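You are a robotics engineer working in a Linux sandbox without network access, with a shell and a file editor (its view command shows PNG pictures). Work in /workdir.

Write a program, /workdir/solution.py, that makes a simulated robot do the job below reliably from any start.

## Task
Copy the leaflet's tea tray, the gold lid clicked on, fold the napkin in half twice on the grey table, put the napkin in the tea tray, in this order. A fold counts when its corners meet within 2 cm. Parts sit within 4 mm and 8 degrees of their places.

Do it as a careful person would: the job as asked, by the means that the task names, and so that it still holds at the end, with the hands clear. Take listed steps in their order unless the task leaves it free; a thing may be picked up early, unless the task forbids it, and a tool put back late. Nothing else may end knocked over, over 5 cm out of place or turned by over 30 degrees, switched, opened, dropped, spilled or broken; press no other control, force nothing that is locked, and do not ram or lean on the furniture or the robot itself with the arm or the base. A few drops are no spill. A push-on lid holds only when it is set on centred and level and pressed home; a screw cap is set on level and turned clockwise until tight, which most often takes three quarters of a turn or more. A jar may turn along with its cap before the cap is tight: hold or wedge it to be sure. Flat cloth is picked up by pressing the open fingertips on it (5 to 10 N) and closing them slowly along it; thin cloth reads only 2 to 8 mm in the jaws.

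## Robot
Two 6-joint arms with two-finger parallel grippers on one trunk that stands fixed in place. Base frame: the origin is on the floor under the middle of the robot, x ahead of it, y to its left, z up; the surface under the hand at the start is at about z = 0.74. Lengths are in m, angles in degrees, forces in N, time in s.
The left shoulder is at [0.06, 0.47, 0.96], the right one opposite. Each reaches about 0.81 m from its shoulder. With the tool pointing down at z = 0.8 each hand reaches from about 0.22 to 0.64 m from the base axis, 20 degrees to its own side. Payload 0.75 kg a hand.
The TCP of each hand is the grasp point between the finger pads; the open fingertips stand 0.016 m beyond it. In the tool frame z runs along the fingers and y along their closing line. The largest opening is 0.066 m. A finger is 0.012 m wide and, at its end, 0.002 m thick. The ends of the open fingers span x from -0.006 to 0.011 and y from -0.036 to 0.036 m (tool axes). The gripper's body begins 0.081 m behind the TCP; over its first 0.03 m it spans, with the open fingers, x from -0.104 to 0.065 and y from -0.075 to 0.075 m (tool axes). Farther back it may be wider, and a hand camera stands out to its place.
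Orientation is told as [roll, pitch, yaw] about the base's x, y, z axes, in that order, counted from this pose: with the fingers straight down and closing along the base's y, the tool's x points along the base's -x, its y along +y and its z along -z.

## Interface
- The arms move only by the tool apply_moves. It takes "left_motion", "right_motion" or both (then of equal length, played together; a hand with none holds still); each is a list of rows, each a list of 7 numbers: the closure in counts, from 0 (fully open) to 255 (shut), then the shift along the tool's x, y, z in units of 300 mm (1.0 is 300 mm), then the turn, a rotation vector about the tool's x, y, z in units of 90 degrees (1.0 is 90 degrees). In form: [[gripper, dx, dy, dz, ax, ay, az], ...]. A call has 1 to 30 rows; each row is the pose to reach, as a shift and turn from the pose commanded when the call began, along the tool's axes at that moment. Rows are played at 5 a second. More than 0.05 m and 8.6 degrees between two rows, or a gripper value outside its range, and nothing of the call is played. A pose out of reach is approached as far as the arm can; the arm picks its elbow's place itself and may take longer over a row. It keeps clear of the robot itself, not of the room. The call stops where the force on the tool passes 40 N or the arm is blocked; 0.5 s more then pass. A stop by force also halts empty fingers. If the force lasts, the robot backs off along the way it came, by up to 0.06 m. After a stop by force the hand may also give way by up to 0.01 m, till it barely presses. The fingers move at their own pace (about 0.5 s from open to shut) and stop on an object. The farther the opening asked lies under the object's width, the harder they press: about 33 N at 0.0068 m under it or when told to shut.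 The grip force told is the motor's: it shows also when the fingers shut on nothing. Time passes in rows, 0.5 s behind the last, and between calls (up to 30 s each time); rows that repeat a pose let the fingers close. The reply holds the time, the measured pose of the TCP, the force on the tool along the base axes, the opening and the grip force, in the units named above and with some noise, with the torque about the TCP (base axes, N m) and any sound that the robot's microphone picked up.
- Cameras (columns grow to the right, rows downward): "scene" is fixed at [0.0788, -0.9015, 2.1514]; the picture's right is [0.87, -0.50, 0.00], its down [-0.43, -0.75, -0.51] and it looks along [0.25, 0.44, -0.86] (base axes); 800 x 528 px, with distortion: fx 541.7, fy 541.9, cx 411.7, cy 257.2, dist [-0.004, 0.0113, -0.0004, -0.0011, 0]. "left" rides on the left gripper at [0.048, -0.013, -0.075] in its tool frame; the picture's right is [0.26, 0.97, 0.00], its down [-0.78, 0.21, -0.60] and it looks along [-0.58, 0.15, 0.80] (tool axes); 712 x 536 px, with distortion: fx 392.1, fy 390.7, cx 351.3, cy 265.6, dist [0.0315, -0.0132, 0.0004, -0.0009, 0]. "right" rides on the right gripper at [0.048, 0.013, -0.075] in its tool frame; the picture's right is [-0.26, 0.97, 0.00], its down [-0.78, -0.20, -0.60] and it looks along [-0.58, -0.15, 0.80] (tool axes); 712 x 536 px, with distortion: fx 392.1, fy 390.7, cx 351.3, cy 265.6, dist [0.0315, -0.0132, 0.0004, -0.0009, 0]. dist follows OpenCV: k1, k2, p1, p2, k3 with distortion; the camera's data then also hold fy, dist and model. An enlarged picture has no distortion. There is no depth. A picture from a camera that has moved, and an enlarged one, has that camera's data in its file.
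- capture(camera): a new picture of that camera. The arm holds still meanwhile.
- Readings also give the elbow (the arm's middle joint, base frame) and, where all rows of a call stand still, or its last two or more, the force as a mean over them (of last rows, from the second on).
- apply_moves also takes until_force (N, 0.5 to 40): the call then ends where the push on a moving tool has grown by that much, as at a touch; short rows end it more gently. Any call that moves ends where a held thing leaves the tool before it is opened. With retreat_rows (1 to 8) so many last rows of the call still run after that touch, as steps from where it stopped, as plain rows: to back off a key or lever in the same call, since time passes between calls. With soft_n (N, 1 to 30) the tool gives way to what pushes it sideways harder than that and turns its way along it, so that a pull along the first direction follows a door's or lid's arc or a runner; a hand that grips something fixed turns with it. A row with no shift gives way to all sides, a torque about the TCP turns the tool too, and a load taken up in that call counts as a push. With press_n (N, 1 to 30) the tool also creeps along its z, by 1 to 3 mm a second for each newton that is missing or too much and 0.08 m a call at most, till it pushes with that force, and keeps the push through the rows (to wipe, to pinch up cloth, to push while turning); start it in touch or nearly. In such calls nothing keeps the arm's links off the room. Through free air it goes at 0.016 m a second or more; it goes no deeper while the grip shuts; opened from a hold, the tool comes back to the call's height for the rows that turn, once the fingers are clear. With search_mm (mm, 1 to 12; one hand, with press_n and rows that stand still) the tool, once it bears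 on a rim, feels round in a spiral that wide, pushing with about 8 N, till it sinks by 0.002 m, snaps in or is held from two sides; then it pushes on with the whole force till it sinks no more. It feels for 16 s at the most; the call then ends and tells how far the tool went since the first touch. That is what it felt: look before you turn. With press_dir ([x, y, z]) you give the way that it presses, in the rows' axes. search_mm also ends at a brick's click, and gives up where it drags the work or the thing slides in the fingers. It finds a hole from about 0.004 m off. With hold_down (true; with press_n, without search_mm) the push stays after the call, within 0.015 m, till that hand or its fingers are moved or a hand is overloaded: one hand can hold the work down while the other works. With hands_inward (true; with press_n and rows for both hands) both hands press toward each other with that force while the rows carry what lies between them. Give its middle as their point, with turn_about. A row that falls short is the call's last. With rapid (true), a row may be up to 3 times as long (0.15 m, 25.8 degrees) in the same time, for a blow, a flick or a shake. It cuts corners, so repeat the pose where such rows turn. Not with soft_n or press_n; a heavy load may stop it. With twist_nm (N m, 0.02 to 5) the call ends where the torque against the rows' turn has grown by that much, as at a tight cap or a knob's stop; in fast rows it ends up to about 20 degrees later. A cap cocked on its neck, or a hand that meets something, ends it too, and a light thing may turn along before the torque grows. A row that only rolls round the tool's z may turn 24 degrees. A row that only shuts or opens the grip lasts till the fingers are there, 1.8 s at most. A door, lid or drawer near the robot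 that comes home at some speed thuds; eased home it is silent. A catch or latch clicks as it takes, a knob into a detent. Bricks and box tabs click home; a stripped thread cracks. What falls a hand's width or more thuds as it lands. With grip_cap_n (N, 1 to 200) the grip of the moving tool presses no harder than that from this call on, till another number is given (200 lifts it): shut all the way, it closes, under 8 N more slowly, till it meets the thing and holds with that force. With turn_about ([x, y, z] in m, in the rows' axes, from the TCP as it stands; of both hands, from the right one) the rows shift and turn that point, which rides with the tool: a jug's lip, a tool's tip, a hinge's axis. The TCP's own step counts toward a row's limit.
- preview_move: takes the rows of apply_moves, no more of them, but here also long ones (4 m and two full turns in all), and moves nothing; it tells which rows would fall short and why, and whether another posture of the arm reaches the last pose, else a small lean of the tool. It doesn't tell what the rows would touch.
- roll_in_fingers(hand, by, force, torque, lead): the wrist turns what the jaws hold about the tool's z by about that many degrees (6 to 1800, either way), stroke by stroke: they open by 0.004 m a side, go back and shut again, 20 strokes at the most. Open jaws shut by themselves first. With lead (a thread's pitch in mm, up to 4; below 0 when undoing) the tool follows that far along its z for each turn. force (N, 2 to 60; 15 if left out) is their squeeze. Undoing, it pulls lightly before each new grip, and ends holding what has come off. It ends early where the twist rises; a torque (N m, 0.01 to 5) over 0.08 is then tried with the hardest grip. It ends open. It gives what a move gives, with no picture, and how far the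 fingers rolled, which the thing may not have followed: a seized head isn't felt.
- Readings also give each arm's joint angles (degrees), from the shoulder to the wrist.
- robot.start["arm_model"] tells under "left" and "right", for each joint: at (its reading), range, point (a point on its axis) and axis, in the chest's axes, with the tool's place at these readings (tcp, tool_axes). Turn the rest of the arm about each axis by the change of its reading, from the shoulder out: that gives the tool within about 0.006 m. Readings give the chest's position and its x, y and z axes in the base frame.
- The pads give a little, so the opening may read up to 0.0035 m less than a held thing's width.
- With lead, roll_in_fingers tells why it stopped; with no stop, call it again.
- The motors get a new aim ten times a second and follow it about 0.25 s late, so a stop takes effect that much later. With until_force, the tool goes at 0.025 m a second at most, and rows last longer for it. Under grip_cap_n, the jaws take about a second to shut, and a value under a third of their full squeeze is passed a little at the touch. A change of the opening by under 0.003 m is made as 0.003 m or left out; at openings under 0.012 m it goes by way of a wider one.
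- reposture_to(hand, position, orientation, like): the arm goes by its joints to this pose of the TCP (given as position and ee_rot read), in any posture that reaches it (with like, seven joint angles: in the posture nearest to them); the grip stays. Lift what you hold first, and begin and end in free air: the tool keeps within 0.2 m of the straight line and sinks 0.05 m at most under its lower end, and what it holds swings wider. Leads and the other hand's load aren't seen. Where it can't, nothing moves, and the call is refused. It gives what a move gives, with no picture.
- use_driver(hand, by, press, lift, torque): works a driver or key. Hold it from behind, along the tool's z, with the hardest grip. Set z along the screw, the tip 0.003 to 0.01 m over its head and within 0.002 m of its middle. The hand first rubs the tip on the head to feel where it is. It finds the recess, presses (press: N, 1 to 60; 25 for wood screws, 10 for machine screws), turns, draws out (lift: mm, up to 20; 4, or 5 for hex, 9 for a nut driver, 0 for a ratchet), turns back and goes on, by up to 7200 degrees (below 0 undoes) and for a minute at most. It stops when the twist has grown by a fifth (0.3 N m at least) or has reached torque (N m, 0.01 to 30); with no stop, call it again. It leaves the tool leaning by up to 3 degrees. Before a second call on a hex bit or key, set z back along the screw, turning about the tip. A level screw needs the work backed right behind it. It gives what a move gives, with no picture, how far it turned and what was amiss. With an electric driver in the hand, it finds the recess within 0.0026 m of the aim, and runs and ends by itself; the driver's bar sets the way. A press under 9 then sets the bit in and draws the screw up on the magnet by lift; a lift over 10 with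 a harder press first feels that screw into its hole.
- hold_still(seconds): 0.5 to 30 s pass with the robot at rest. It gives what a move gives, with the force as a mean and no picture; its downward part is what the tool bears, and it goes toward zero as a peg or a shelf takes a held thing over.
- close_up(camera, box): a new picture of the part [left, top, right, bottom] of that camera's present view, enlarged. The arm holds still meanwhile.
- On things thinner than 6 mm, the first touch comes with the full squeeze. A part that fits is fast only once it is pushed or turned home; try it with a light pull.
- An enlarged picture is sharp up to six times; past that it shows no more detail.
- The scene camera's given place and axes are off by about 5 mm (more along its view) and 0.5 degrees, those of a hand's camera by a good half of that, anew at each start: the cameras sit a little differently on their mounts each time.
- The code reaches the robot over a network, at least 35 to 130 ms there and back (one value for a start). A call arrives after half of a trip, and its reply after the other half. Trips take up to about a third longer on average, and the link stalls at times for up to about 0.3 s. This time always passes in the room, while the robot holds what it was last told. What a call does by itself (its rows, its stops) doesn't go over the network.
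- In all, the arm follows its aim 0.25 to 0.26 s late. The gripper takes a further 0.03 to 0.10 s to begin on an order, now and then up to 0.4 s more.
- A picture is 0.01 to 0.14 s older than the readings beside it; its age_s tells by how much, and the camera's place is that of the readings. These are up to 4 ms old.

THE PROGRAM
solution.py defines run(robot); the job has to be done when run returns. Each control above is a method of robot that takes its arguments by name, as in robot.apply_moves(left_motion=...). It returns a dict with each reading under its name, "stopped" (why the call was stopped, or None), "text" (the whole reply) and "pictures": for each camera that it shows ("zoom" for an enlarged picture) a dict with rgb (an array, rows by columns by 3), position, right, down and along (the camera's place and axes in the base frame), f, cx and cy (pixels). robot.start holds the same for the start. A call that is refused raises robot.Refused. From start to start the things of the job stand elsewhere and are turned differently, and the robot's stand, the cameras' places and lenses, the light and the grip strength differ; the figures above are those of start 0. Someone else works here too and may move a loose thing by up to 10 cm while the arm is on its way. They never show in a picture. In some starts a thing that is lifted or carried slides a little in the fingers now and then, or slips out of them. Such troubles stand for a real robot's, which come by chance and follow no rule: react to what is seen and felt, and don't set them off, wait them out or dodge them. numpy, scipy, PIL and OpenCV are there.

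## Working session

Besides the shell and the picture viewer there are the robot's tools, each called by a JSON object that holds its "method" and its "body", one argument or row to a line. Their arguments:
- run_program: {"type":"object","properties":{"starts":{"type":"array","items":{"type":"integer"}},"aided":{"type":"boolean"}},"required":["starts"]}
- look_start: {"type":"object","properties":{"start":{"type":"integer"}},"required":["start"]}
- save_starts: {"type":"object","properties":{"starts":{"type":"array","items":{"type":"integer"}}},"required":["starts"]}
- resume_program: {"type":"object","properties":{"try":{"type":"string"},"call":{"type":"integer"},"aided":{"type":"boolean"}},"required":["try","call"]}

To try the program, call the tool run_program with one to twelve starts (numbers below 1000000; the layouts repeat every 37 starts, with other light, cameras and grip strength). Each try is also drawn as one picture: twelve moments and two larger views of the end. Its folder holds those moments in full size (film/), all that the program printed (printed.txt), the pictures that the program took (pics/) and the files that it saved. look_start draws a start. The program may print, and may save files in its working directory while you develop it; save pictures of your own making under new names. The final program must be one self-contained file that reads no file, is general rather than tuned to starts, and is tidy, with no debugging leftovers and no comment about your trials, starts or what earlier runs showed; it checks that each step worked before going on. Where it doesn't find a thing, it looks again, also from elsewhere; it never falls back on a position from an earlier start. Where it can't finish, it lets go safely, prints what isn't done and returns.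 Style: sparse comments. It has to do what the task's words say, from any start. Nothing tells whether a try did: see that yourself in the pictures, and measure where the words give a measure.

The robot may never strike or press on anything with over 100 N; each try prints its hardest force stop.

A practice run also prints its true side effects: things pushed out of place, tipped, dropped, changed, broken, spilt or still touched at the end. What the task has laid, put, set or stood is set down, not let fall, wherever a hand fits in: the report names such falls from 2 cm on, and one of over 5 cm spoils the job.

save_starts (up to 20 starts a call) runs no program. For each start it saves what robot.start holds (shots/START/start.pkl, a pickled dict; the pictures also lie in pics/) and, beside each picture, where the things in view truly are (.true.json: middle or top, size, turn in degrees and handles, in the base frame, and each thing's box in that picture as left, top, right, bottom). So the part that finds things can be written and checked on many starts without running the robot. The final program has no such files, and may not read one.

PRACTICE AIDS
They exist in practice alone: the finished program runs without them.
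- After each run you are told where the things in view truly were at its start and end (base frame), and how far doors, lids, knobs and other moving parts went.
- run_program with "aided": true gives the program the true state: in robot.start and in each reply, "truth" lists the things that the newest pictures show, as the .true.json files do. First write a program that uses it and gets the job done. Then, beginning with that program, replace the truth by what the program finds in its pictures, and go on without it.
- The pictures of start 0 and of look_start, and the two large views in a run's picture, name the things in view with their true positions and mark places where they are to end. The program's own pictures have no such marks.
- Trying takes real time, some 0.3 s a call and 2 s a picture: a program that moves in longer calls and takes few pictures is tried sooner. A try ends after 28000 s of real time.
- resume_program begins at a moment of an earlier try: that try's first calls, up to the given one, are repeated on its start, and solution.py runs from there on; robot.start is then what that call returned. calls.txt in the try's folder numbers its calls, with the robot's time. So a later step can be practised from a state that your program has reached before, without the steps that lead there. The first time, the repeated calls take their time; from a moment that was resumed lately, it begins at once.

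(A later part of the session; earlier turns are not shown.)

```bash
cd /workdir; cat src/d_job.py
```

```text
PARTS_AREA = (0.2, 0.0), (0.84, 0.66)


def clearance(points, things):
    """The least distance from points to the things, taken as cylinders."""
    least = 1.0
    for thing in things:
        offsets = points - thing.place
        z = offsets @ thing.axis
        out = np.sqrt(np.maximum((offsets ** 2).sum(-1) - z ** 2, 0)) - thing.kind.radius
        up = np.maximum(z - thing.kind.height, -z)
        least = min(least, np.where((out > 0) & (up > 0), np.hypot(out, up), np.maximum(out, up)).min())
    return least


class Held:
    """A part in the fingers, with its pose in the tool frame."""

    def __init__(self, kind, local):
        self.kind, self.local = kind, local

    def seen_from(self, tool):
        fit = Fit(*compose(tool, self.local))
        fit.kind = self.kind
        return fit

    def tool_for(self, place, axis, axes):
        """The tool's pose, as near the given axes as can be, that stands the part on a place."""
        axes = swing(axes @ self.local[1][:, 2], axis) @ axes
        return place - axes @ self.local[0], axes


class Bench:
    """The two arms and what they know of the table."""

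    def __init__(self, robot):
        readings = dict(robot.start)
        self.left, self.right = self.arms = [Arm(robot, readings, side) for side in ("left", "right")]
        self.tray = Thing(None)
        self.loose, self.placed, self.landmarks = [], [], [self.tray]

    def calibrate(self):
        calibrate(self.arms, self.landmarks)

    def doubt(self, arm):
        """How far the tilt of the arm's camera may be off."""
        count = sum(1 if thing.kind else 3 for thing in self.landmarks for look in thing.looks if look[0] is arm)
        return 0.05 if count < 8 else 0.02

    def obstacles(self, but=None):
        return [thing for thing in self.loose + self.placed if thing is not but]

    def free(self, pose):
        """Whether the open hand at that pose keeps off the things, the tray and the robot's own body."""
        points = pose[0] + hand_points(FULL_OPENING) @ pose[1].T
        over_tray = np.all(abs((points - self.tray.place) @ self.tray.axes[:, :2]) < TRAY_HALF + 0.01, 1)
        return clearance(points, self.obstacles()) > 0.01 and np.all(points[over_tray, 2] > TABLE_Z + TRAY_HEIGHT + 0.01) and points[:, 0].min() > 0.165

    def route(self, arm, goal, margin=0.014):
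        """The lowest way to a pose, up, across and down, that keeps the hand and its load off everything."""
        start, points = arm.pose(), hand_points(FULL_OPENING if arm.held is None else arm.read("opening"))
        if arm.held:
            points = np.vstack([points, arm.held.local[0] + body_points(arm.held.kind) @ arm.held.local[1].T])
        across = np.cross(unit(at(goal[0] - start[0], 0)), UP)
        middle = turn(turn_vector(goal[1] @ start[1].T) / 2) @ start[1]
        for lift in np.arange(0, 0.2, 0.015):
            for aside in (0, 0.05, -0.05, 0.1, -0.1):
                lows = [TABLE_Z + TRAY_HEIGHT * (p[1] < -0.1) + 0.012 - (points @ axes.T)[:, 2].min() + lift for p, axes in (start, goal)]
                ends = [(at(p, max(p[2], *lows)), axes) for p, axes in (start, goal)]
                stops = [ends[0]] + [((ends[0][0] + ends[1][0]) / 2 + aside * across, middle)] * bool(aside) + [ends[1]]
                poses = arm.line(stops[1:], 0.02, stops[0])
                if all(arm.reaches(*pose) and pose[0][0] > 0.23 for pose in poses):
                    if clearance(np.vstack([p + points @ axes.T for p, axes in poses[1:-1] or poses]), self.obstacles()) > margin:
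                        return stops[int(norm(ends[0][0] - start[0]) < 0.002):] + [goal] * bool(norm(ends[1][0] - goal[0]) > 1e-6)
        return None

    def travel(self, arm, goal):
        stops = self.route(arm, goal) or self.route(arm, goal, 0.002)
        if stops is None:
            stops = [(at(arm.pose()[0], max(arm.pose()[0][2], 0.95)), arm.pose()[1]), self.rest_pose(arm, 0.97),
                     (at(goal[0], max(goal[0][2], 0.95)), goal[1]), goal]
        reply = arm.move(*stops)
        self.check_hold(arm)
        if reply["stopped"]:
            raise Trouble(f"the {arm.side} arm was stopped on its way: {reply['stopped']}")

    def check_hold(self, arm):
        if arm.held and arm.read("opening") < arm.held.kind.width * 0.6 - 0.004:
            name, arm.held = arm.held.kind.name, None
            raise Trouble(f"the {name} slipped out")

    @staticmethod
    def rest_pose(arm, z=0.95):
        return np.array([0.42, 0.33 * arm.outward, z]), hand_axes(-20 * arm.outward)

    def park(self, arm):
        if arm.pose()[0][1] * arm.outward < 0.25:
            self.travel(arm, self.rest_pose(arm))

    @staticmethod
    def view_pose(arm, point, distance, swivel=0):
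        """A pose from which the point shows clear of the fingers, from as straight above as the arm can."""
        ray = unit(np.array([0.002, 0, 0.06]) - arm.camera[0])
        for lean in range(-18, 50, 4):
            axes = hand_axes(arm.bearing(point) + swivel, lean)
            place = point - axes @ (arm.camera[0] + distance * ray)
            if arm.reaches(place, axes, 0.01) and place[0] > 0.24:
                return place, axes
        return None

    def notice(self, view, low, high):
        """Enters the loose parts that a picture shows within an area."""
        doubt = self.doubt(view.arm)
        wanted = list(PARTS)
        for thing in self.placed + [view.arm.held] * bool(view.arm.held):
            wanted.remove(thing.kind)
        seen = []
        for fit in view.find_parts(dict.fromkeys(wanted), low, high, doubt, self.placed):
            if any(norm((fit.place - thing.place)[:2]) < 0.035 for thing in self.placed):
                continue
            same = [thing for thing in self.loose if thing.kind is fit.kind and thing not in seen]
            same.sort(key=lambda thing: norm((thing.place - fit.place)[:2]))
            known = same and any(look[0] is view.arm for look in same[0].looks)
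            if same and norm((same[0].place - fit.place)[:2]) < (0.004 + 1.6 * doubt * norm(fit.place - view.eye) + 0.015 * (not known)):
                thing = same[0]
            else:
                if same and len(same) + sum(thing.kind is fit.kind for thing in seen) >= wanted.count(fit.kind):
                    self.loose.remove(same[0])
                thing = Thing(fit.kind)
                self.loose.append(thing)
                self.landmarks.append(thing)
            thing.seen(view, fit)
            seen.append(thing)
        self.calibrate()
        return seen

    def search(self, arm, low, high, found, distance=0.36):
        """Looks over an area, from the pose that shows most that is unseen, till found() or all is seen."""
        cells = np.array([(x, y, TABLE_Z + 0.02) for x in np.arange(low[0], high[0], 0.025) for y in np.arange(low[1], high[1], 0.025)])
        need = np.ones(len(cells))
        poses = [self.view_pose(arm, cell, distance, swivel) for cell in cells[::11] for swivel in (-35, 0, 35)]
        poses = [pose for pose in poses if pose]
        steep = [unit(compose(pose, arm.camera)[0] - cells)[:, 2] for pose in poses]
        shown = [(arm.margins(pose, cells) > 0.03) * np.clip(3 * sine - 1.6, 0, 0.9) for pose, sine in zip(poses, steep)]
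        for _ in range(10):
            if found() or not poses:
                break
            gains = np.array(shown) @ need
            best = int(np.argmax(gains))
            if gains[best] < 4:
                break
            need *= 1 - shown.pop(best)
            self.travel(arm, poses.pop(best))
            self.notice(arm.look(), low, high)
        return found()

    def find_tray(self):
        arm = self.right
        for point in ((0.45, -0.38), (0.5, -0.28), (0.5, -0.5), (0.38, -0.2), (0.58, -0.4)):
            self.travel(arm, self.view_pose(arm, at(point, TABLE_Z), 0.38))
            view = arm.look()
            fit = view.find_tray(self.doubt(arm))
            if fit and fit.share > 0.6 and fit.count > 200:
                self.tray.seen(view, fit)
                self.calibrate()
                break
        else:
            raise Trouble("the tray was not found")
        for offset, distance, swivel in (((0.08, -0.06), 0.22, -30), ((0.08, 0.09), 0.2, 25)):
            pose = self.view_pose(arm, self.tray.place + self.tray.axes @ at(offset, TRAY_HEIGHT), distance, swivel)
            if pose:
                self.travel(arm, pose)
                self.see_tray(arm.look(), 2)

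    def see_tray(self, view, slack=1.0):
        things = self.obstacles() + ([view.arm.held.seen_from(view.tool)] if view.arm.held else [])
        mark = self.tray.axes.T @ (view.tool[0] - self.tray.place) * [1, 1, 0]

        def edges(place, axes, eye):
            return tray_edges(place - axes @ mark, axes, eye)

        spread = np.array([0.003, 0.003, 0.002, 0.008, 0.008, 0.01]) * slack
        fit = view.fit(edges, self.tray.place + self.tray.axes @ mark, self.tray.axes, spread, things, TRAY_TINT)
        fit.place = fit.place - fit.axes @ mark
        if fit.share < 0.45 or fit.count < 30:
            return None
        if fit.count > 100:
            self.tray.seen(view, fit)
            self.calibrate()
        return fit

    @staticmethod
    def grasp_pose(kind, place, heading, lean):
        axes = hand_axes(heading, lean)
        return place + max(kind.grasp, 0.003 + 0.006 * abs(np.sin(np.radians(lean)))) * UP - axes @ PINCH, axes

    def grasp_costs(self, arm, kind, place, lean, opening, things):
        """For each heading at which the hand can hold the part at that place: (cost, heading)."""
        points, costs = hand_points(opening), []
        for swivel in range(-120, 121, 10):
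            tool, axes = self.grasp_pose(kind, place, arm.bearing(place) + swivel, lean)
            if arm.reaches(tool, axes, 0.008) and arm.reaches(tool + 0.04 * UP, axes, 0.004):
                hand = tool + points @ axes.T
                room = clearance(np.vstack([hand, hand + 0.025 * UP, hand - 0.03 * axes[:, 2]]), things)
                if room > 0.001 and hand[points[:, 2] < 0, 2].min() > TABLE_Z + 0.008:
                    tight = max(0.016 - room, 0) / 0.003
                    straight = max(0.45 - inverse(arm.side, tool, axes)[4], 0) / 0.1
                    stretch = max(arm.span(tool, axes) - 0.57, 0) / 0.015
                    costs.append((tight ** 2 + straight ** 2 + stretch ** 2 + (swivel / 60) ** 2, arm.bearing(place) + swivel))
        return costs

    def plan(self, arm, thing, goals):
        """The lean and headings with which the arm takes the part and sets it on one of the goals (place, cost)."""
        kind, things, best = thing.kind, self.obstacles(thing), None
        for lean in (0, 5, 10, 15, 20, 25, 30, 35, 40, 45, 50):
            if best and best[0] < (lean / 14) ** 2:
                break
            takes = self.grasp_costs(arm, kind, thing.place, lean, min(kind.width + 0.02, FULL_OPENING), things)
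            for place, cost in goals if takes else ():
                near = [other for other in things if norm((other.place - place)[:2]) > 0.01]
                for put, heading in self.grasp_costs(arm, kind, place, lean, kind.width + 0.006, near):
                    total = (lean / 14) ** 2 + min(takes)[0] + cost + put
                    if best is None or total < best[0]:
                        best = total, lean, min(takes)[1], place, heading
        return best and best[1:]

    def spots(self, arm, thing):
        """Free places between the arms where a part can wait for the other hand, with their costs."""
        other, spots = self.arms[arm is self.left], []
        for x in (0.36, 0.39, 0.42, 0.46):
            for y in (-0.06, -0.03, 0.0, 0.03):
                place = np.array([x, y, TABLE_Z])
                room = clearance(place[None] + 0.005 * UP, self.obstacles(thing))
                inside = self.napkin_depth(place)
                if room > 0.07 and abs(inside) > 0.035:
                    stretch = max(norm((place - other.shoulder)[:2]) - 0.55, 0) / 0.025
                    spots.append((place + 0.0015 * (inside > 0) * UP, stretch ** 2 + max(0.13 - room, 0) * 30))
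        return spots

    def napkin_depth(self, place):
        corners = self.napkin
        return min(cross(unit(b - a), place[:2] - a) for a, b in zip(corners, np.roll(corners, -1, 0)))

    def see_held(self, view, slack=1.0):
        held = view.arm.held
        guess = held.seen_from(view.tool)
        fit = view.fit_part(held.kind, guess.place, guess.axis, np.array([0.002, 0.002, 0.002, 0.04, 0.04, 0]) * slack)
        if fit.share < 0.5 and slack < 2:
            return self.see_held(view, 3)
        if fit.share > 0.4:
            held.local = relative(view.tool, (fit.place, fit.axes))
        LOG(f"   held {held.kind.name} share {fit.share:.2f} n {fit.count} at {np.round(held.local[0] * 1000, 1)} tilt {np.round(np.degrees(fit.axis[:2]), 1)}")
        return fit.share > 0.4

    def take(self, arm, thing, goals):
        """Picks the part up, and returns the goal and the hand's axes for setting it down."""
        kind = thing.kind
        arm.open_to(FULL_OPENING)
        for _ in range(4):
            plan = self.plan(arm, thing, goals)
            if not plan:
                raise Trouble(f"the {arm.side} hand cannot get at the {kind.name}")
            lean, heading, goal, goal_heading = plan
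            tool, axes = self.grasp_pose(kind, thing.place, heading, lean)
            back = max(kind.height - kind.grasp + 0.022, 0.04)
            above = back * UP - 0.03 * at(axes[:, 2], 0) - 0.012 * axes[:, 0]
            self.travel(arm, arm.drawn_in(tool + above, axes))
            arm.resync()
            view = arm.look()
            expected = thing.place
            seen = self.notice(view, expected[:2] - 0.13, expected[:2] + 0.13)
            same = [other for other in seen if other.kind is kind and (other is thing or thing not in self.loose)]
            if not same:
                self.loose = [other for other in self.loose if other is not thing]
                raise Trouble(f"the {kind.name} is not where it was")
            thing = same[0]
            LOG(f"  take {kind.name} {arm.side} lean {lean} heading {heading:.0f} off {np.round((thing.last_seen()[0] - expected) * 1000, 1)}")
            if norm((thing.place - expected)[:2]) < 0.012:
                break
        else:
            raise Trouble(f"the {kind.name} does not stay put")
        place = thing.last_seen()[0]
        tool, axes = self.grasp_pose(kind, place, heading, lean)
        arm.open_to(kind.width + 0.02)
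        over = tool + (kind.height - kind.grasp + 0.005) * UP
        arm.move((over, axes), step=0.015)
        arm.settle(over, axes, 0.0015, 2)
        arm.move((tool, axes), step=0.012)
        arm.settle(tool, axes, 0.0012, 2)
        LOG(f"   miss {np.round(axes.T @ (arm.pose()[0] - tool) * 1000, 1)}")
        local = relative(arm.pose(), (place, np.eye(3)))
        arm.set_opening(0)
        self.loose.remove(thing)
        LOG(f"   opening {arm.read('opening')} force {arm.read('finger_force')}")
        if abs(arm.read("opening") + 0.0015 - kind.width) > 0.005:
            arm.set_opening(kind.width + 0.02)
            arm.move((tool + above, axes), step=0.015)
            raise Trouble(f"the grasp missed the {kind.name}")
        arm.held = Held(kind, (local[0] - [0, (local[0] + local[1][:, 2] * kind.grasp)[1], 0], local[1]))
        arm.move((tool + 0.015 * UP, axes), step=0.01)
        self.check_hold(arm)
        return goal, hand_axes(goal_heading, lean)

    def let_go(self, arm, extra):
        """Opens a little, and lifts the hand clear of the part."""
        kind, (place, axes) = arm.held.kind, arm.pose()
        arm.relax()
        arm.set_opening(kind.width + extra)
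        arm.held = None
        arm.move((place + (kind.height - kind.grasp + 0.008) * UP, axes), step=0.012)
        arm.open_to(FULL_OPENING)
        arm.move((place + max(kind.height - kind.grasp + 0.03, 0.045) * UP - 0.03 * at(axes[:, 2], 0) - 0.012 * axes[:, 0], axes))
        arm.resync()

    def set_down(self, arm, place, axes):
        held = arm.held
        tool, axes = held.tool_for(place, UP, axes)
        self.travel(arm, (tool + 0.016 * UP, axes))
        self.see_held(arm.look())
        tool, axes = held.tool_for(place, UP, axes)
        arm.move((tool + 0.006 * UP, axes), (tool - 0.005 * UP, axes), step=0.004)
        self.check_hold(arm)
        LOG(f"   set down {np.round((arm.pose()[0] - tool) * 1000, 1)} F {arm.read('wrist_force')}")
        thing = Thing(held.kind)
        thing.place = at(held.seen_from(arm.pose()).place, TABLE_Z)
        self.let_go(arm, 0.014)
        self.loose.append(thing)
        self.landmarks.append(thing)
        self.notice(arm.look(), place[:2] - 0.05, place[:2] + 0.05)

    def seat(self, arm, seat, drop, axes):
        """Sets the held part into its seat, given in the tray's frame, which it enters by drop."""
        held, tray = arm.held, (self.tray.place, self.tray.axes)
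        tool, axes = held.tool_for(tray[0] + tray[1] @ seat, UP, axes)
        self.travel(arm, (tool + (drop + 0.014) * UP, axes))
        for gap in (0.005, 0.003, 0.003):
            view = arm.look()
            self.see_held(view)
            fit = self.see_tray(view)
            LOG(f"   tray {fit and (round(fit.share, 2), fit.count, np.round((fit.place + fit.axes @ seat - tray[0] - tray[1] @ seat) * 1000, 1))}")
            if fit:
                local = relative(view.tool, (fit.place, fit.axes))
                tray = compose(arm.pose(), local)
            tool, axes = held.tool_for(tray[0] + tray[1] @ seat, UP, axes)
            miss = held.seen_from(arm.pose()).place - tray[0] - tray[1] @ seat
            LOG(f"   over seat {np.round(miss * 1000, 1)}")
            if gap < 0.005 and norm(miss[:2]) < 0.001:
                break
            arm.settle(tool + (drop + gap) * UP, axes, 0.0006)
            self.check_hold(arm)
        arm.move((tool - 0.004 * UP, axes), step=0.003)
        self.check_hold(arm)
        LOG(f"   seated {np.round((arm.pose()[0] - tool) * 1000, 1)} F {arm.read('wrist_force')}")
        if arm.pose()[0][2] - tool[2] > drop / 2:
            reply = arm.feel([[arm.grip] + [0] * 6] * 3, press_n=10, search_mm=4, press_dir=(axes.T @ -UP).tolist())
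            LOG(f"   searched {np.round((arm.pose()[0] - tool) * 1000, 1)} {reply['stopped']} | {reply['text'][-300:]}")
        if held.kind is GOLD_LID:
            reply = arm.feel([[arm.grip] + [0] * 6] * 10, press_n=26, press_dir=(axes.T @ -UP).tolist())
            LOG(f"   pressed {np.round((arm.pose()[0] - tool) * 1000, 1)} {reply['stopped']} | {reply['text'][-300:]}")
        self.let_go(arm, 0.008)
        thing = Thing(held.kind, TABLE_Z + seat[2])
        thing.place = self.tray.place + self.tray.axes @ seat
        self.placed.append(thing)
        view = arm.look()
        fit = view.fit_part(held.kind, tray[0] + tray[1] @ seat, UP, [0.002, 0.002, 0.003, 0.05, 0.05, 0], self.obstacles(thing) if held.kind in (CUP, POT, CADDY) else ())
        tray = self.see_tray(view)
        if tray:
            top = tray.axes.T @ (fit.place + fit.axes @ thing.mark - tray.place) - thing.mark
            LOG(f"   after share {fit.share:.2f} off {np.round((top - seat) * 1000, 1)} tilt {np.round(np.degrees(tray.axes.T @ fit.axis)[:2], 1)}")
            thing.seat = at(top, seat[2])
        else:
            thing.seat = seat
        return thing

    def install(self, kind, seat, drop):
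        for _ in range(6):
            try:
                def found():
                    return [thing for thing in self.loose if thing.kind is kind]
                if not found() and not self.search(self.left, *PARTS_AREA, found):
                    raise Trouble(f"the {kind.name} was not found")
                thing = min(found(), key=lambda thing: thing.place[1])
                goals = [(self.tray.place + self.tray.axes @ seat, 0)]
                if norm((thing.place - self.right.shoulder)[:2]) < 0.64 and self.plan(self.right, thing, goals):
                    self.park(self.left)
                    return self.seat(self.right, seat, drop, self.take(self.right, thing, goals)[1])
                self.park(self.right)
                self.set_down(self.left, *self.take(self.left, thing, self.spots(self.left, thing)))
            except Trouble as trouble:
                print(trouble)
        raise Trouble(f"the {kind.name} is not in its place")

    def lay_tray(self):
        floor = TRAY_HEIGHT - SOCKET_DEPTH
        cup = self.install(CUP, at(SOCKETS[0], floor), SOCKET_DEPTH)
        self.install(CUP, at(SOCKETS[1], floor), SOCKET_DEPTH)
        self.install(STRAINER, cup.seat + 0.028 * UP, 0.026)
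        pot = self.install(POT, at(SOCKETS[2], floor), SOCKET_DEPTH)
        caddy = self.install(CADDY, at(SOCKETS[3], floor), SOCKET_DEPTH)
        self.install(POT_LID, pot.seat + 0.068 * UP, 0.007)
        self.install(GOLD_LID, caddy.seat + 0.056 * UP, 0.011)

    def begin(self):
        for arm in self.arms:
            arm.resync()
        self.find_tray()
        self.search(self.left, *PARTS_AREA, lambda: len(self.loose) == len(PARTS) and self.doubt(self.left) < 0.03)
```

```bash
cd /workdir; sed -n 60,203p dev/t_j2.py; cat dev/rec.py; cat dev/m4.py
```

```text
        forces = {R: 7, L: 9}
        self.touch_down(poses, forces)
        LOG('  inset', ' '.join(str(e and round(float(e) * 1000, 1)) for e in self.insets(R)))
        LOG('  pressed', [((a.tips()[:2] - poses[a][0]) * 1000).round(1).tolist() for a in self.arms])
        self.work_jaws(forces, 0)
        R.look(); GAPS('2 pinched'); LOG('  open', [arm.read('opening') for arm in self.arms], [((a.tips()[:2] - poses[a][0]) * 1000).round(1).tolist() for a in self.arms])
        half = norm(L.tips() - R.tips()) / 2 + V['t2']; mid = np.array([R.tips()[0] + half, (L.tips() + R.tips())[1] / 2])
        self.lift(self.arms, 0.02)

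        def pose(y, height, wish=0):
            leans, wishes, poses = {R: 40, L: np.interp(y, (0.02, 0.12), (16, 6))}, {R: wish * V['rt'], L: wish * 10}, {}
            for arm in self.arms:
                tips = np.array([mid[0] + arm.outward * half, y, self.floor[arm] + height])
                poses[arm] = arm.tilted(tips, turn(np.radians([wishes[arm], 0, 0])) @ hand_axes(0, leans[arm]), Y)
            self.tilt = [round(np.degrees(np.arcsin(poses[arm][1][2, 1]))) for arm in self.arms]
            return poses
        glide([pose(mid[1], 0.05), pose(mid[1] + 0.01, 0.12), pose(mid[1] + 0.02, 0.19)], 0.012)
        ZOOM(at(mid, .85), .12); R.look(); GAPS('2 hang0'); LOG('  open', [arm.read('opening') for arm in self.arms], self.tilt)
        end = V['end']
        way = np.array([(0, 0.166), (0.075, 0.152), (0.115, 0.125), (0.16, 0.075), (0.215, V['h'])])
        glide([pose(end + 0.215, 0.186), pose(end + 0.215, 0.166)], 0.012); t0 = self.tilt
        for arm in self.arms:
            arm.resync()
        run = np.r_[0, np.cumsum(norm(np.diff(way, axis=0)))]
        marks = np.r_[np.linspace(0, run[-1] - 0.012, 1 + int(np.ceil((run[-1] - 0.012) / 0.045)))[1:], run[-1] - 0.003, run[-1]]
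        stops = [pose(end + 0.215 - np.interp(s, run, way[:, 0]), np.interp(s, run, way[:, 1]), s / run[-1]) for s in marks]
        send({arm: arm.aims_for([arm.drawn_in(tips - ax @ PINCH, ax) for tips, ax in (stop[arm] for stop in stops)]) for arm in self.arms}, rapid=True)
        ZOOM(np.array([mid[0], .08, .75]), .12); GAPS('2 laid'); LOG('  tilts', t0, self.tilt)
        self.base = (L.tips() + R.tips())[:2] / 2
        if V['stand']:
            glide([pose(end + 0.004, 0.009, 1)], 0.004)
            self.base = (L.tips() + R.tips())[:2] / 2
            send({arm: [arm.aim] for arm in self.arms}, [0.024])
            glide([pose(end + 0.004, 0.05)], 0.008)
        else:
            send({arm: [arm.aim] for arm in self.arms}, [0.018])
            glide([pose(end - 0.02, 0.024, 1), pose(end - 0.024, 0.045)], 0.008)
        for arm in self.arms:
            arm.open_to(FULL_OPENING)
            arm.resync()
        glide([{arm: (arm.tips() + [0.03 * arm.outward, 0.05 * arm.outward, 0.05], arm.pose()[1]) for arm in self.arms}], 0.025)
        for arm in self.arms:
            self.bench.park(arm)
        return np.array([mid[0], end + 0.065])

    @staticmethod
    def work_jaws(forces, opening, still=(0, 0), pace=0.0052, extra=0.002):
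        for _ in range(5):
            start = max(arm.read("opening") for arm in forces)
            end = max(opening, 0.014)
            widths = np.r_[np.linspace(start, end, 2 + int(abs(start - end) / pace)) if abs(start - end) > 0.004 else [], opening]
            shifts = (start - np.r_[widths[1:], opening]) / 2 + extra * np.sign(start - opening)
            poses = {arm: forward(arm.side, arm.aim) for arm in forces}
            plans = {arm: [inverse(arm.side, place + shift * at(still, 0), axes) for shift in shifts] for arm, (place, axes) in poses.items()}
            if not send(plans, widths)["stopped"]:
                break
            for arm in forces:
                arm.open_to(min(other.read("opening") for other in forces))
            press(forces)
        for arm in forces:
            arm.open_to(opening)

    def put_in_tray(self, outline):
        arm, tray, corners, depth = self.right, self.bench.tray, outline.corners(), V['depth']
        along = unit(corners[1] - corners[0])
        inward, crease = turned(along, 90), corners[:2].mean(0)
        band = (outline.rim[abs((outline.rim - crease) @ along) < 0.02] - crease) @ inward
        point = crease + (np.median(band[band < 0.08]) + depth / 2 - 0.008) * inward
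        opening = depth + 0.016
        LOG('  crease from base', round((point - (depth / 2 - 0.008) * inward - self.base) @ inward * 1000, 1))
        if V['stand']:
            along, inward, opening = X, Y, 0.056
            point = np.array([crease[0], self.base[1] + V['stand'] - opening / 2])
        poses = {arm: (point, turn(at(along, 0) * np.radians(2)) @ hand_axes(heading_of(along), 20))}
        self.approach(poses, opening, 0.045)
        arm.look()
        self.touch_down({arm: poses[arm]}, {arm: V['F']})
        arm.look(); inner = arm.tips()[:2] + inward * arm.read('opening') / 2
        self.work_jaws({arm: V['F']}, 0, inward, extra=V['extra'])
        LOG('PINCH 3', arm.read('opening'), 'inner moved', ((arm.tips()[:2] + inward * arm.read('opening') / 2 - inner) * 1000).round(1)); arm.look(); GAPS('3 pinched')
        self.lift([arm], 0.02)
        basin = tray.place + tray.axes @ at(BASIN.mean(0), 0)

        def pose(y, height, roll):
            return {arm: arm.tilted(basin + tray.axes @ [0.012, y, height], turn(np.radians([roll, 0, 0])) @ hand_axes(0, 8), Y)}

        end = -0.085; r0, r1 = V['rolls']
        self.lift([arm], V['H'] - 0.002, -0.01 * inward)
        arm.look(); GAPS('3 lifted'); LOG('  open', arm.read('opening'))
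        glide([pose(min(TRAY_HALF[1] + 0.03, arm.tips()[1] - basin[1] - 0.05), V['H'], r0), pose(TRAY_HALF[1] - 0.06, V['H'] + 0.003, r0), pose(end + 0.04, V['H'] - 0.002, r0), pose(end, 0.02, r1)], 0.01)
        arm.look(); GAPS('3 laid')
        arm.set_opening(0.018)
        glide([pose(end - 0.025, 0.03, r1), pose(end - 0.035, 0.08, r1)], 0.008)
        arm.open_to(FULL_OPENING)
        guess = basin[:2] + [0.012 - 0.06, end + 0.15]
        self.bench.travel(arm, self.bench.view_pose(arm, at(guess, 0.75), 0.17, -20)); arm.resync()
        view = arm.look(); GAPS('IN TRAY'); LOG('SPREAD TRAY', SPREAD())
        self.floor[arm] = basin[2] + 0.009
        k = OWN()
        shift = np.array([0.012, 0.018]) if k is None else (k[3] - k[0])[:2] - [0.004, 0.002]
        steps = np.arange(-0.04, 0.04, 0.0005)
        points = guess + np.linspace(-0.008, 0.008, 9)[:, None, None] * X + steps[:, None] * Y
        colours = view.sample(view.project(np.dstack([points, np.full(points.shape[:2], basin[2] + 0.008)])))
        red = np.log((colours[..., 0] + 5) / (colours[..., 1] + 5)).mean(0)
        fall = np.array([red[i - 8:i].mean() - red[i:i + 8].mean() for i in range(8, len(red) - 8)])
        edge = guess + steps[8 + np.argmax(fall)] * Y
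        LOG('  edge', ((edge - guess) * 1000).round(1), 'fall', fall.max().round(2), 'shift', (shift * 1000).round(1))
        if shift[1] > 0.005:
            way = turned(Y, np.clip(heading_of(shift) - 90, -35, 0))
            amount = min(shift @ way, 0.03)
            anchor = edge - 0.004 * Y + 0.05 * way[0] * X
            opening = 0.056
            poses = {arm: (anchor - opening / 2 * way, hand_axes(heading_of(way) - 90, 6))}
            self.approach(poses, opening, 0.03)
            self.touch_down(poses, {arm: V['Fa']})
            arm.look()
            self.work_jaws({arm: V['Fa']}, opening - amount, way, extra=0.001)
            arm.look(); GAPS('RUBBED')
            self.lift([arm], 0.04)
            arm.open_to(FULL_OPENING)
            self.bench.travel(arm, self.bench.view_pose(arm, at(guess, 0.75), 0.17, -20))
            arm.look()
        GAPS('END'); LOG('SPREAD END', SPREAD())

def main(robot):
    global GAPS,NAP,ZOOM,SPREAD,OWN
    def OWN(): return own(robot)
    def GAPS(tag): gaps(robot,tag)
    def NAP(): nap(robot,'  ')
    def ZOOM(p,h): zoom_at(robot,p,h)
    def SPREAD(): return spread(robot)
    k=variant(robot)
    row=[(12,0,30,0,5),(12,0,10,12,5),(16,0,30,0,8),(16,0,10,18,8),(12,-2,30,0,3),(12,-2,10,12,3),(16,-2,30,0,5),(16,-2,10,18,5),(12,2,30,0,8),(12,2,10,18,8),(16,2,30,0,3),(16,2,10,12,3)][k]
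    V.update(li=.016,dl=.002,dr=.001,F=9,H=.033,rolls=(5,15),tilt1=0,end=.02,h=.016,t2=row[1]/1000,rt=row[2],stand=row[3]/1000,Fa=row[4],depth=.03,extra=.003); V['in']=row[0]/1000; LOG('VARIANT',row)
    b=prepare(robot); N=N5(b); R,L=b.right,b.left
    c=N.survey([(.45,.1),(.45,-.1)]).corners() if own(robot) is None else own(robot)[[1,2,3,0],:2]
    N.fold_once(N.pinch_midline(c),.445,.05); N.withdraw(); mid=np.array([.385,.05])
    if hasattr(robot,'nap') and isinstance(robot.nap,np.ndarray): rect(mid,.086,.1715)
    st=N.strip(mid); GAPS('FOLD 1')
    mid=N.fold_again(*st)
    if hasattr(robot,'nap') and isinstance(robot.nap,np.ndarray): rect(mid,.086,.086)
    o=N.look_at(R,mid+box_corners((-.1,-.1),(.1,.1)),60,Outline(b.tray)); GAPS('FOLD 2'); LOG('SPREAD',spread(robot))
    ZOOM(at(mid,.75),.12)
    N.put_in_tray(o)


import pickle, traceback
def LOG(*a): print(*a)
class Recorder:
    def __init__(s,robot):
        s.r=robot; s.start=robot.start; s.Refused=robot.Refused; s.last=dict(robot.start); s.log=[]; s.truth=robot.start.get('truth'); s.n=0; s.bench=None
        s.add('start',{},robot.start)
    def add(s,name,kw,r):
        d=dict(r); d['pictures']={c:dict(p,rgb=cv2.imencode('.png',p['rgb'])[1].tobytes()) for c,p in (r.get('pictures') or {}).items()}
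        if s.bench: d['arms']={a.side:(a.bias.copy(),a.camera,a.grey,a.held and (a.held.kind.name,a.held.local)) for a in s.bench.arms}
        d['n']=s.n
        s.log.append((name,kw,d,{k:v for k,v in s.last.items() if k not in('pictures','text','truth','arm_model')}))
    def __getattr__(s,name):
        def f(**kw):
            s.n+=1
            r=getattr(s.r,name)(**kw); s.add(name,kw,r)
            if 'left_position' in r: s.last=r
            if r.get('truth'): s.truth=r['truth']
            if r.get('stopped'): LOG('   call',s.n,'STOPPED',r['stopped'])
            for x in r.get('text','').split('\n'):
                if 'out of reach' in x or 'leant' in x: LOG('   call',s.n,'SHORT',x)
            for k in r:
                if 'sound' in k or 'heard' in k: LOG('   call',s.n,k,r[k])
            return r
        return f
    def mark(s,tag,data): s.log.append(('mark',tag,{'data':data},{}))
    def save(s): pickle.dump(s.log,open('log.pkl','wb'))
def run(robot):
    global LOG
    rec=Recorder(robot); out=open('log.txt','w')
    def LOG(*a): print('[%d %.0f]'%(rec.n,rec.last['time']),*a,file=out,flush=True)
    try: main(rec)
    except Exception: LOG(traceback.format_exc()); print(traceback.format_exc()[-600:])
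    finally: rec.save()
exec(open('/workdir/dev/lab.py').read()); exec(open('/workdir/dev/mock.py').read()); exec(open('/workdir/dev/util.py').read())
for f in ('c_arm','d_job','e_cloth'): exec(compile(open(f'/workdir/src/{f}.py').read(),f,'exec'))
exec(compile(open('/workdir/dev/%s.py'%sys.argv[2]).read(),sys.argv[2],'exec'))
import os
if 'K' in os.environ: KK=int(os.environ['K'])
m=Mock(int(sys.argv[1])); t0=time.time()
def LOG(*a): print('[%d %.0f]'%(m.n,m.t),*a)
def zoom_at(*a): pass
def nap(*a): pass
def own(r): return None
def gaps(r,tag): LOG(tag,[(a.tips()*1000).round().tolist() for a in r.bench.arms],[round(float(np.degrees(np.arcsin(a.pose()[1][0,2])))) for a in r.bench.arms])
_grip=m.grip
def grip(h,g): _grip(h,g); m.op[h]=max(m.op[h],.002)
m.grip=grip
def rect(c,hx,hy): m.nap=np.c_[np.array(c)+box_corners([-hx,-hy],[hx,hy]),[.741]*4]
def wrap(name,after):
    f=getattr(Napkin,name)
    def g(s,*a,**k): r=f(s,*a,**k); after(*a); return r
    setattr(Napkin,name,g)
wrap('spin',lambda c,d,g,a,*k:rect(g,.1715 if k[0]>.08 else .086,.086))
_pe=Napkin.pinch_end
def pe(s,*a):
    global orange
    o=orange; orange=lambda v,c:-np.ones(c.shape[:-1]) if c.shape[:2]==(5,5) else o(v,c)
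    try: return _pe(s,*a)
    finally: orange=o
Napkin.pinch_end=pe
_di=Arm.drawn_in
def di(s,p,ax):
    q=_di(s,p,ax)
    if norm(q[0]-p)>.002: print('DRAWN IN',s.side,m.n,(p*1000).round(),round(norm(q[0]-p)*1000))
    return q
Arm.drawn_in=di
def _box(x,y,z,d=.008): return np.stack(np.meshgrid(*[np.linspace(a,b,2+int((b-a)/d)) for a,b in(x,y,z)]),-1).reshape(-1,3)
_body=np.vstack([_box((-.028,.028),(-.075,.075),(-.111,-.075)),_box((-.104,-.02),(-.022,.022),(-.16,-.1)),_box((.03,.065),(-.025,.025),(-.09,-.06)),_box((-.03,.03),(-.035,.035),(-.21,-.11))])
from scipy.spatial import cKDTree
_go=m.go; low=[1,0]
def go2(h,pose):
    _go(h,pose); P=[]
    for k in('left','right'):
        t=m.tool(k); P.append(t[0]+np.vstack([_body,hand_points(m.op[k])[:108]])@t[1].T)
    d=cKDTree(P[0]).query(P[1])[0].min() if norm(P[0].mean(0)-P[1].mean(0))<.35 else 1
    if d<.02 and (m.n!=low[1] or d<low[0]-.003): print('HANDGAP',m.n,round(d*1000)); low[:]=d,m.n
    if np.degrees(m.q[h][4])<14: print('Q5',h,m.n,np.degrees(m.q[h]).round())
m.go=go2
main(m)
print('real',time.time()-t0,'sim',m.t,'calls',m.n)
```

```bash
cd /workdir; cat dev/g.sh; dev/g.sh 046 "STRIP|INCH|FOLD 1|2 pinched|2 hang|2 laid|FOLD 2|3 pinched|IN TRAY" 150 | head -150
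```

```text
#!/bin/bash
# g.sh run regex
for d in /workdir/runs/$1_start*; do echo "== ${d##*start} $(grep -h VARIANT $d/log.txt | sed 's/.*VARIANT//')"; grep -E "$2" $d/log.txt | sed -E 's/ open [0-9.]+ top 0\./ ^/; s/^\[[0-9]+ [0-9]+\] +//; s/GAPS //; s/, /,/g; s/\.0\b//g' | cut -c1-${3:-110}; done
== 12  ('b', 30, 38, 14, 6)
PINCH 1 [(0.0052,np.float64(0.741)),(0.002,np.float64(0.7402))]
STRIP [[7,-6,0],[7,-7,0],[-15,-343,0],[-15,-344,0]] ^755
INCH b 30 38 14 6 [[7,-6,0],[7,2,-1],[-7,-342,1],[-7,-334,0]] ^755
FOLD 1 [[7,-6,0],[7,2,-1],[-7,-342,1],[-7,-334,0]] ^755
2 pinched [[5,-4,0],[7,0,-1],[-14,-301,1],[-12,-297,0]] ^766
2 hang0 [[12,-2,-4],[6,7,-2],[12,-16,1],[6,-7,3]] ^948
2 hang1 [[-1,11,-4],[-2,9,-7],[12,10,7],[11,8,4]] ^922
2 laid [[12,11,0],[4,10,-1],[8,4,2],[0,3,1]] ^773
FOLD 2 [[13,11,0],[3,10,-1],[10,4,2],[0,3,1]] ^765
PINCH 3 0.0093 inner moved [-4.7  6.8]
3 pinched [[13,10,0],[8,9,-3],[5,3,4],[0,2,1]] ^778
IN TRAY [[-12,14,1],[8,15,-1],[-29,-4,3],[-9,-3,1]] ^776
== 123  ('b', 60, 38, 22, 6)
PINCH 1 [(0.0055,np.float64(0.7444)),(0.0055,np.float64(0.7402))]
STRIP [[7,-7,0],[-1,-6,-1],[-21,-344,1],[-29,-343,0]] ^755
INCH b 60 38 22 6 [[12,-2,0],[-2,-1,-1],[-9,-338,1],[-23,-337,0]] ^756
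FOLD 1 [[12,-2,0],[-2,-1,-1],[-9,-338,1],[-23,-337,0]] ^756
2 pinched [[5,3,0],[-4,3,0],[-65,-322,0],[-74,-322,0]] ^78
2 hang0 [[9,-15,-4],[24,19,-24],[-32,-73,20],[-17,-39,0]] ^95
2 hang1 [[9,15,0],[-52,41,0],[82,-58,0],[21,-32,0]] ^921
2 laid [[17,8,0],[-4,68,-11],[46,-101,11],[25,-41,0]] ^787
FOLD 2 [[16,8,0],[-2,63,-3],[44,-97,3],[26,-42,0]] ^784
PINCH 3 0 inner moved [-19.8   2.2]
3 pinched [[16,8,0],[-1,64,-1],[43,-97,1],[26,-41,0]] ^783
IN TRAY [[16,8,0],[-1,64,-1],[43,-97,1],[26,-41,0]] ^783
== 160  ('b', 30, 38, 18, 3)
PINCH 1 [(0.0018,np.float64(0.7406)),(0.0043,np.float64(0.7409))]
STRIP [[4,-7,-1],[5,-7,0],[-9,-344,-1],[-8,-344,0]] ^755
INCH b 30 38 18 3 [[12,-2,0],[4,3,-2],[6,-340,2],[-2,-335,0]] ^758
FOLD 1 [[12,-2,0],[4,3,-2],[6,-340,2],[-2,-335,0]] ^758
2 pinched [[5,-4,0],[3,0,0],[-5,-303,0],[-7,-299,0]] ^769
2 hang0 [[14,-2,-6],[6,5,-1],[21,-45,-2],[13,-38,3]] ^95
2 hang1 [[2,18,-7],[0,9,-3],[23,22,-1],[21,13,3]] ^92
2 laid [[15,29,0],[1,12,-1],[13,11,2],[-1,-6,1]] ^773
FOLD 2 [[16,29,0],[0,12,-1],[15,10,2],[-1,-7,1]] ^781
PINCH 3 0.0032 inner moved [-8.4  6.3]
3 pinched [[17,33,0],[4,5,-3],[10,23,4],[-3,-5,1]] ^784
IN TRAY [[-29,15,0],[-12,12,-2],[-21,0,3],[-4,-3,1]] ^794
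== 197  ('b', 45, 55, 18, 10)
PINCH 1 [(0.0053,np.float64(0.7406)),(0.0034,np.float64(0.7403))]
STRIP [[3,-7,-1],[6,-7,0],[-4,-344,-1],[-1,-344,0]] ^755
INCH b 45 55 18 10 [[12,-1,0],[5,-3,0],[10,-337,0],[3,-339,0]] ^758
FOLD 1 [[12,-1,0],[5,-3,0],[10,-337,0],[3,-339,0]] ^758
2 pinched [[12,-1,0],[4,-1,0],[-4,-303,0],[-12,-303,0]] ^765
2 hang0 [[5,-4,1],[1,10,-4],[27,-26,2],[23,-12,-3]] ^946
2 hang1 [[1,9,1],[-19,11,-9],[26,23,7],[6,25,-3]] ^917
2 laid [[1,7,1],[3,14,0],[8,14,1],[10,21,0]] ^772
FOLD 2 [[1,8,1],[2,13,0],[9,15,1],[10,20,0]] ^766
PINCH 3 0.0109 inner moved [-2.6  5.6]
3 pinched [[1,8,1],[1,12,1],[12,15,0],[12,19,0]] ^769
IN TRAY [[-7,2,1],[-3,17,-2],[-25,-4,3],[-21,11,0]] ^774
== 234  ('a', 40, 35, 14, 6)
PINCH 1 [(0.0019,np.float64(0.7411)),(0.0036,np.float64(0.74))]
STRIP [[6,-6,0],[7,-7,0],[-19,-343,0],[-18,-344,0]] ^755
INCH a 40 35 14 6 [[7,-5,0],[3,-4,0],[-9,-344,0],[-13,-343,0]] ^754
INCH b 40 38 18 6 [[14,1,0],[1,2,-1],[3,-341,1],[-10,-340,0]] ^757
FOLD 1 [[14,1,0],[1,2,-1],[3,-341,1],[-10,-340,0]] ^757
2 pinched [[10,-2,0],[-4,6,0],[-8,-297,0],[-22,-289,0]] ^772
2 hang0 [[4,-1,-3],[9,7,-6],[2,-29,2],[7,-21,-1]] ^947
2 hang1 [[2,5,-3],[-26,13,-8],[32,4,4],[4,12,-1]] ^922
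2 laid [[13,9,0],[4,11,-2],[13,0,2],[4,2,0]] ^776
FOLD 2 [[13,9,0],[4,12,-2],[13,-1,2],[4,2,0]] ^773
PINCH 3 0.0077 inner moved [-4.6  4.7]
3 pinched [[13,11,0],[3,9,-3],[13,4,3],[3,2,0]] ^782
IN TRAY [[-19,12,0],[-4,12,-4],[-23,0,4],[-8,0,0]] ^778
== 271  ('a', 40, 35, 22, 6)
PINCH 1 [(0.0056,np.float64(0.7399)),(0.002,np.float64(0.7399))]
STRIP [[4,-7,-1],[5,-7,0],[-6,-344,-1],[-5,-344,0]] ^755
INCH a 40 35 22 6 [[3,-8,-1],[2,-3,0],[0,-345,-1],[-1,-340,0]] ^756
INCH b 40 38 18 6 [[9,-2,0],[2,0,0],[7,-340,0],[0,-338,0]] ^756
FOLD 1 [[9,-2,0],[2,0,0],[7,-340,0],[0,-338,0]] ^756
2 pinched [[5,-7,0],[-11,10,-1],[3,-302,1],[-13,-285,0]] ^775
2 hang0 [[7,-1,1],[-14,15,5],[4,-26,10],[-17,-10,14]] ^949
2 hang1 [[2,13,0],[-1,-9,2],[6,9,11],[3,-13,13]] ^919
2 laid [[4,21,1],[-4,-5,-2],[0,0,3],[-8,-26,0]] ^772
FOLD 2 [[3,22,1],[-6,-5,-3],[2,3,3],[-7,-24,-1]] ^772
PINCH 3 0.0073 inner moved [-4.   6.2]
3 pinched [[4,23,1],[-3,-6,-2],[-2,7,3],[-9,-22,0]] ^776
IN TRAY [[-22,8,1],[22,-4,-2],[-35,3,4],[9,-9,1]] ^778
== 308  ('a', 25, 35, 14, 6)
PINCH 1 [(0.0047,np.float64(0.7413)),(0.0036,np.float64(0.7407))]
STRIP [[2,-9,-1],[8,-9,0],[-9,-344,-1],[-3,-344,0]] ^755
INCH a 25 35 14 6 [[2,-8,-1],[8,-8,0],[0,-344,-1],[6,-344,0]] ^756
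INCH b 40 38 18 6 [[7,-4,0],[8,-1,0],[11,-343,0],[12,-340,0]] ^757
INCH a 25 35 14 6 [[8,-4,0],[8,-2,0],[17,-344,0],[17,-342,0]] ^757
FOLD 1 [[8,-4,0],[8,-2,0],[17,-344,0],[17,-342,0]] ^757
2 pinched [[5,-5,0],[6,-2,0],[10,-305,0],[11,-302,0]] ^768
2 hang0 [[11,-2,-4],[5,5,-8],[21,-34,2],[15,-27,-2]] ^951
2 hang1 [[-1,14,-5],[0,10,-8],[9,18,3],[10,14,0]] ^923
2 laid [[8,21,0],[3,12,0],[14,9,0],[9,0,0]] ^776
FOLD 2 [[9,20,0],[1,11,0],[16,9,0],[8,0,0]] ^777
PINCH 3 0.0076 inner moved [-3.8  3.9]
3 pinched [[9,20,0],[1,12,0],[16,8,0],[8,0,0]] ^778
IN TRAY [[-20,8,1],[-8,12,-1],[-18,-5,3],[-6,-1,1]] ^787
== 345  ('a', 25, 35, 22, 6)
PINCH 1 [(0.0058,np.float64(0.7413)),(0.0021,np.float64(0.7406))]
STRIP [[6,-6,0],[6,-6,0],[-9,-344,0],[-9,-344,0]] ^756
INCH a 25 35 22 6 [[6,-6,0],[7,-6,0],[6,-344,0],[7,-344,0]] ^756
INCH b 40 38 18 6 [[15,2,0],[3,4,0],[24,-340,0],[12,-338,0]] ^757
FOLD 1 [[15,2,0],[3,4,0],[24,-340,0],[12,-338,0]] ^757
2 pinched [[12,0,0],[-1,5,0],[0,-291,0],[-13,-286,0]] ^774
2 hang0 [[5,-2,-7],[9,16,-4],[-3,-32,3],[1,-14,6]] ^95
2 hang1 [[2,9,-7],[-3,11,-7],[14,4,5],[9,6,5]] ^921
2 laid [[16,12,0],[3,11,-3],[13,2,4],[0,1,1]] ^775
FOLD 2 [[17,13,0],[2,11,-2],[14,3,3],[-1,1,1]] ^774
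PINCH 3 0.0116 inner moved [-5.1  4.7]
3 pinched [[16,14,0],[17,12,-3],[-3,3,4],[-2,1,1]] ^778
IN TRAY [[-15,17,0],[-1,30,-3],[-21,-15,4],[-7,-2,1]] ^775
== 382  ('a', 40, 70, 18, 6)
PINCH 1 [(0.0064,np.float64(0.7411)),(0.005,np.float64(0.7406))]
STRIP [[70,-11,0],[9,8,0],[4,-344,0],[-57,-325,0]] ^759
FOLD 1 [[70,-11,0],[9,8,0],[4,-344,0],[-57,-325,0]] ^759
2 pinched [[77,5,0],[7,2,-1],[1,-294,1],[-69,-297,0]] ^772
2 hang0 [[143,40,-32],[94,-44,-28],[21,-13,-4],[-28,-97,0]] ^945
2 hang1 [[-83,189,-6],[-21,162,-7],[4,21,1],[66,-6,0]] ^916
2 laid [[-37,195,0],[54,163,0],[11,18,0],[102,-14,0]] ^776
FOLD 2 [[-40,192,0],[55,158,3],[12,17,0],[107,-17,3]] ^775
PINCH 3 0.0022 inner moved [-9.2  5.9]
3 pinched [[-28,196,-1],[66,157,0],[13,17,0],[107,-22,1]] ^787
IN TRAY [[-188,82,0],[-114,93,-1],[-7,-2,1],[67,9,0]] ^781
== 419  ('a', 55, 35, 18, 6)
PINCH 1 [(0.0056,np.float64(0.7407)),(0.007,np.float64(0.7408))]
STRIP [[5,-8,0],[7,-7,0],[-12,-344,0],[-10,-343,0]] ^756
INCH a 55 35 18 6 [[5,-8,0],[4,-6,0],[-4,-344,0],[-5,-342,0]] ^756
INCH b 40 38 18 6 [[9,-3,0],[3,1,-1],[6,-340,1],[0,-336,0]] ^756
FOLD 1 [[9,-3,0],[3,1,-1],[6,-340,1],[0,-336,0]] ^756
2 pinched [[6,-5,0],[1,-2,-1],[6,-305,1],[1,-302,0]] ^776
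2 hang0 [[7,-1,-3],[3,0,-6],[15,-30,2],[11,-29,-1]] ^945
2 hang1 [[1,10,-4],[-1,2,-8],[26,18,2],[24,10,-2]] ^918
2 laid [[17,22,0],[6,0,-2],[13,18,3],[2,-4,1]] ^769
FOLD 2 [[17,22,0],[3,0,-2],[15,18,4],[1,-4,2]] ^762
PINCH 3 0.0071 inner moved [-5.2  5.7]
3 pinched [[17,22,0],[5,-3,-1],[12,22,4],[0,-3,3]] ^77
IN TRAY [[-21,9,0],[2,10,-1],[-32,-2,3],[-9,-1,2]] ^77
== 49  ('b', 30, 38, 22, 6)
PINCH 1 [(0.0051,np.float64(0.7424)),(0.0055,np.float64(0.7401))]
STRIP [[4,-8,-1],[5,-8,0],[-11,-343,-1],[-10,-343,0]] ^755
INCH b 30 38 22 6 [[8,-4,0],[1,-1,0],[-3,-336,0],[-10,-333,0]] ^756
INCH a 40 35 18 6 [[7,-4,0],[-3,-1,-1],[7,-342,1],[-3,-339,0]] ^756
INCH b 30 38 22 6 [[15,3,0],[-7,7,-5],[20,-333,5],[-2,-329,0]] ^758
FOLD 1 [[15,3,0],[-7,7,-5],[20,-333,5],[-2,-329,0]] ^758
2 pinched [[8,-2,0],[-6,2,-1],[10,-303,1],[-4,-299,0]] ^774
2 hang0 [[18,-1,-6],[6,5,-11],[13,-47,5],[1,-41,0]] ^945
2 hang1 [[3,18,-6],[-4,9,-17],[37,10,11],[30,1,0]] ^921
2 laid [[11,23,0],[8,4,-3],[8,5,3],[5,-14,0]] ^772
FOLD 2 [[11,24,0],[7,3,-3],[8,6,3],[4,-15,0]] ^772
PINCH 3 0.0086 inner moved [-5.1  4.5]
3 pinched [[12,23,0],[9,3,-3],[6,5,3],[3,-15,0]] ^787
IN TRAY [[-24,5,0],[-1,17,-3],[-15,-10,4],[8,2,1]] ^775
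```

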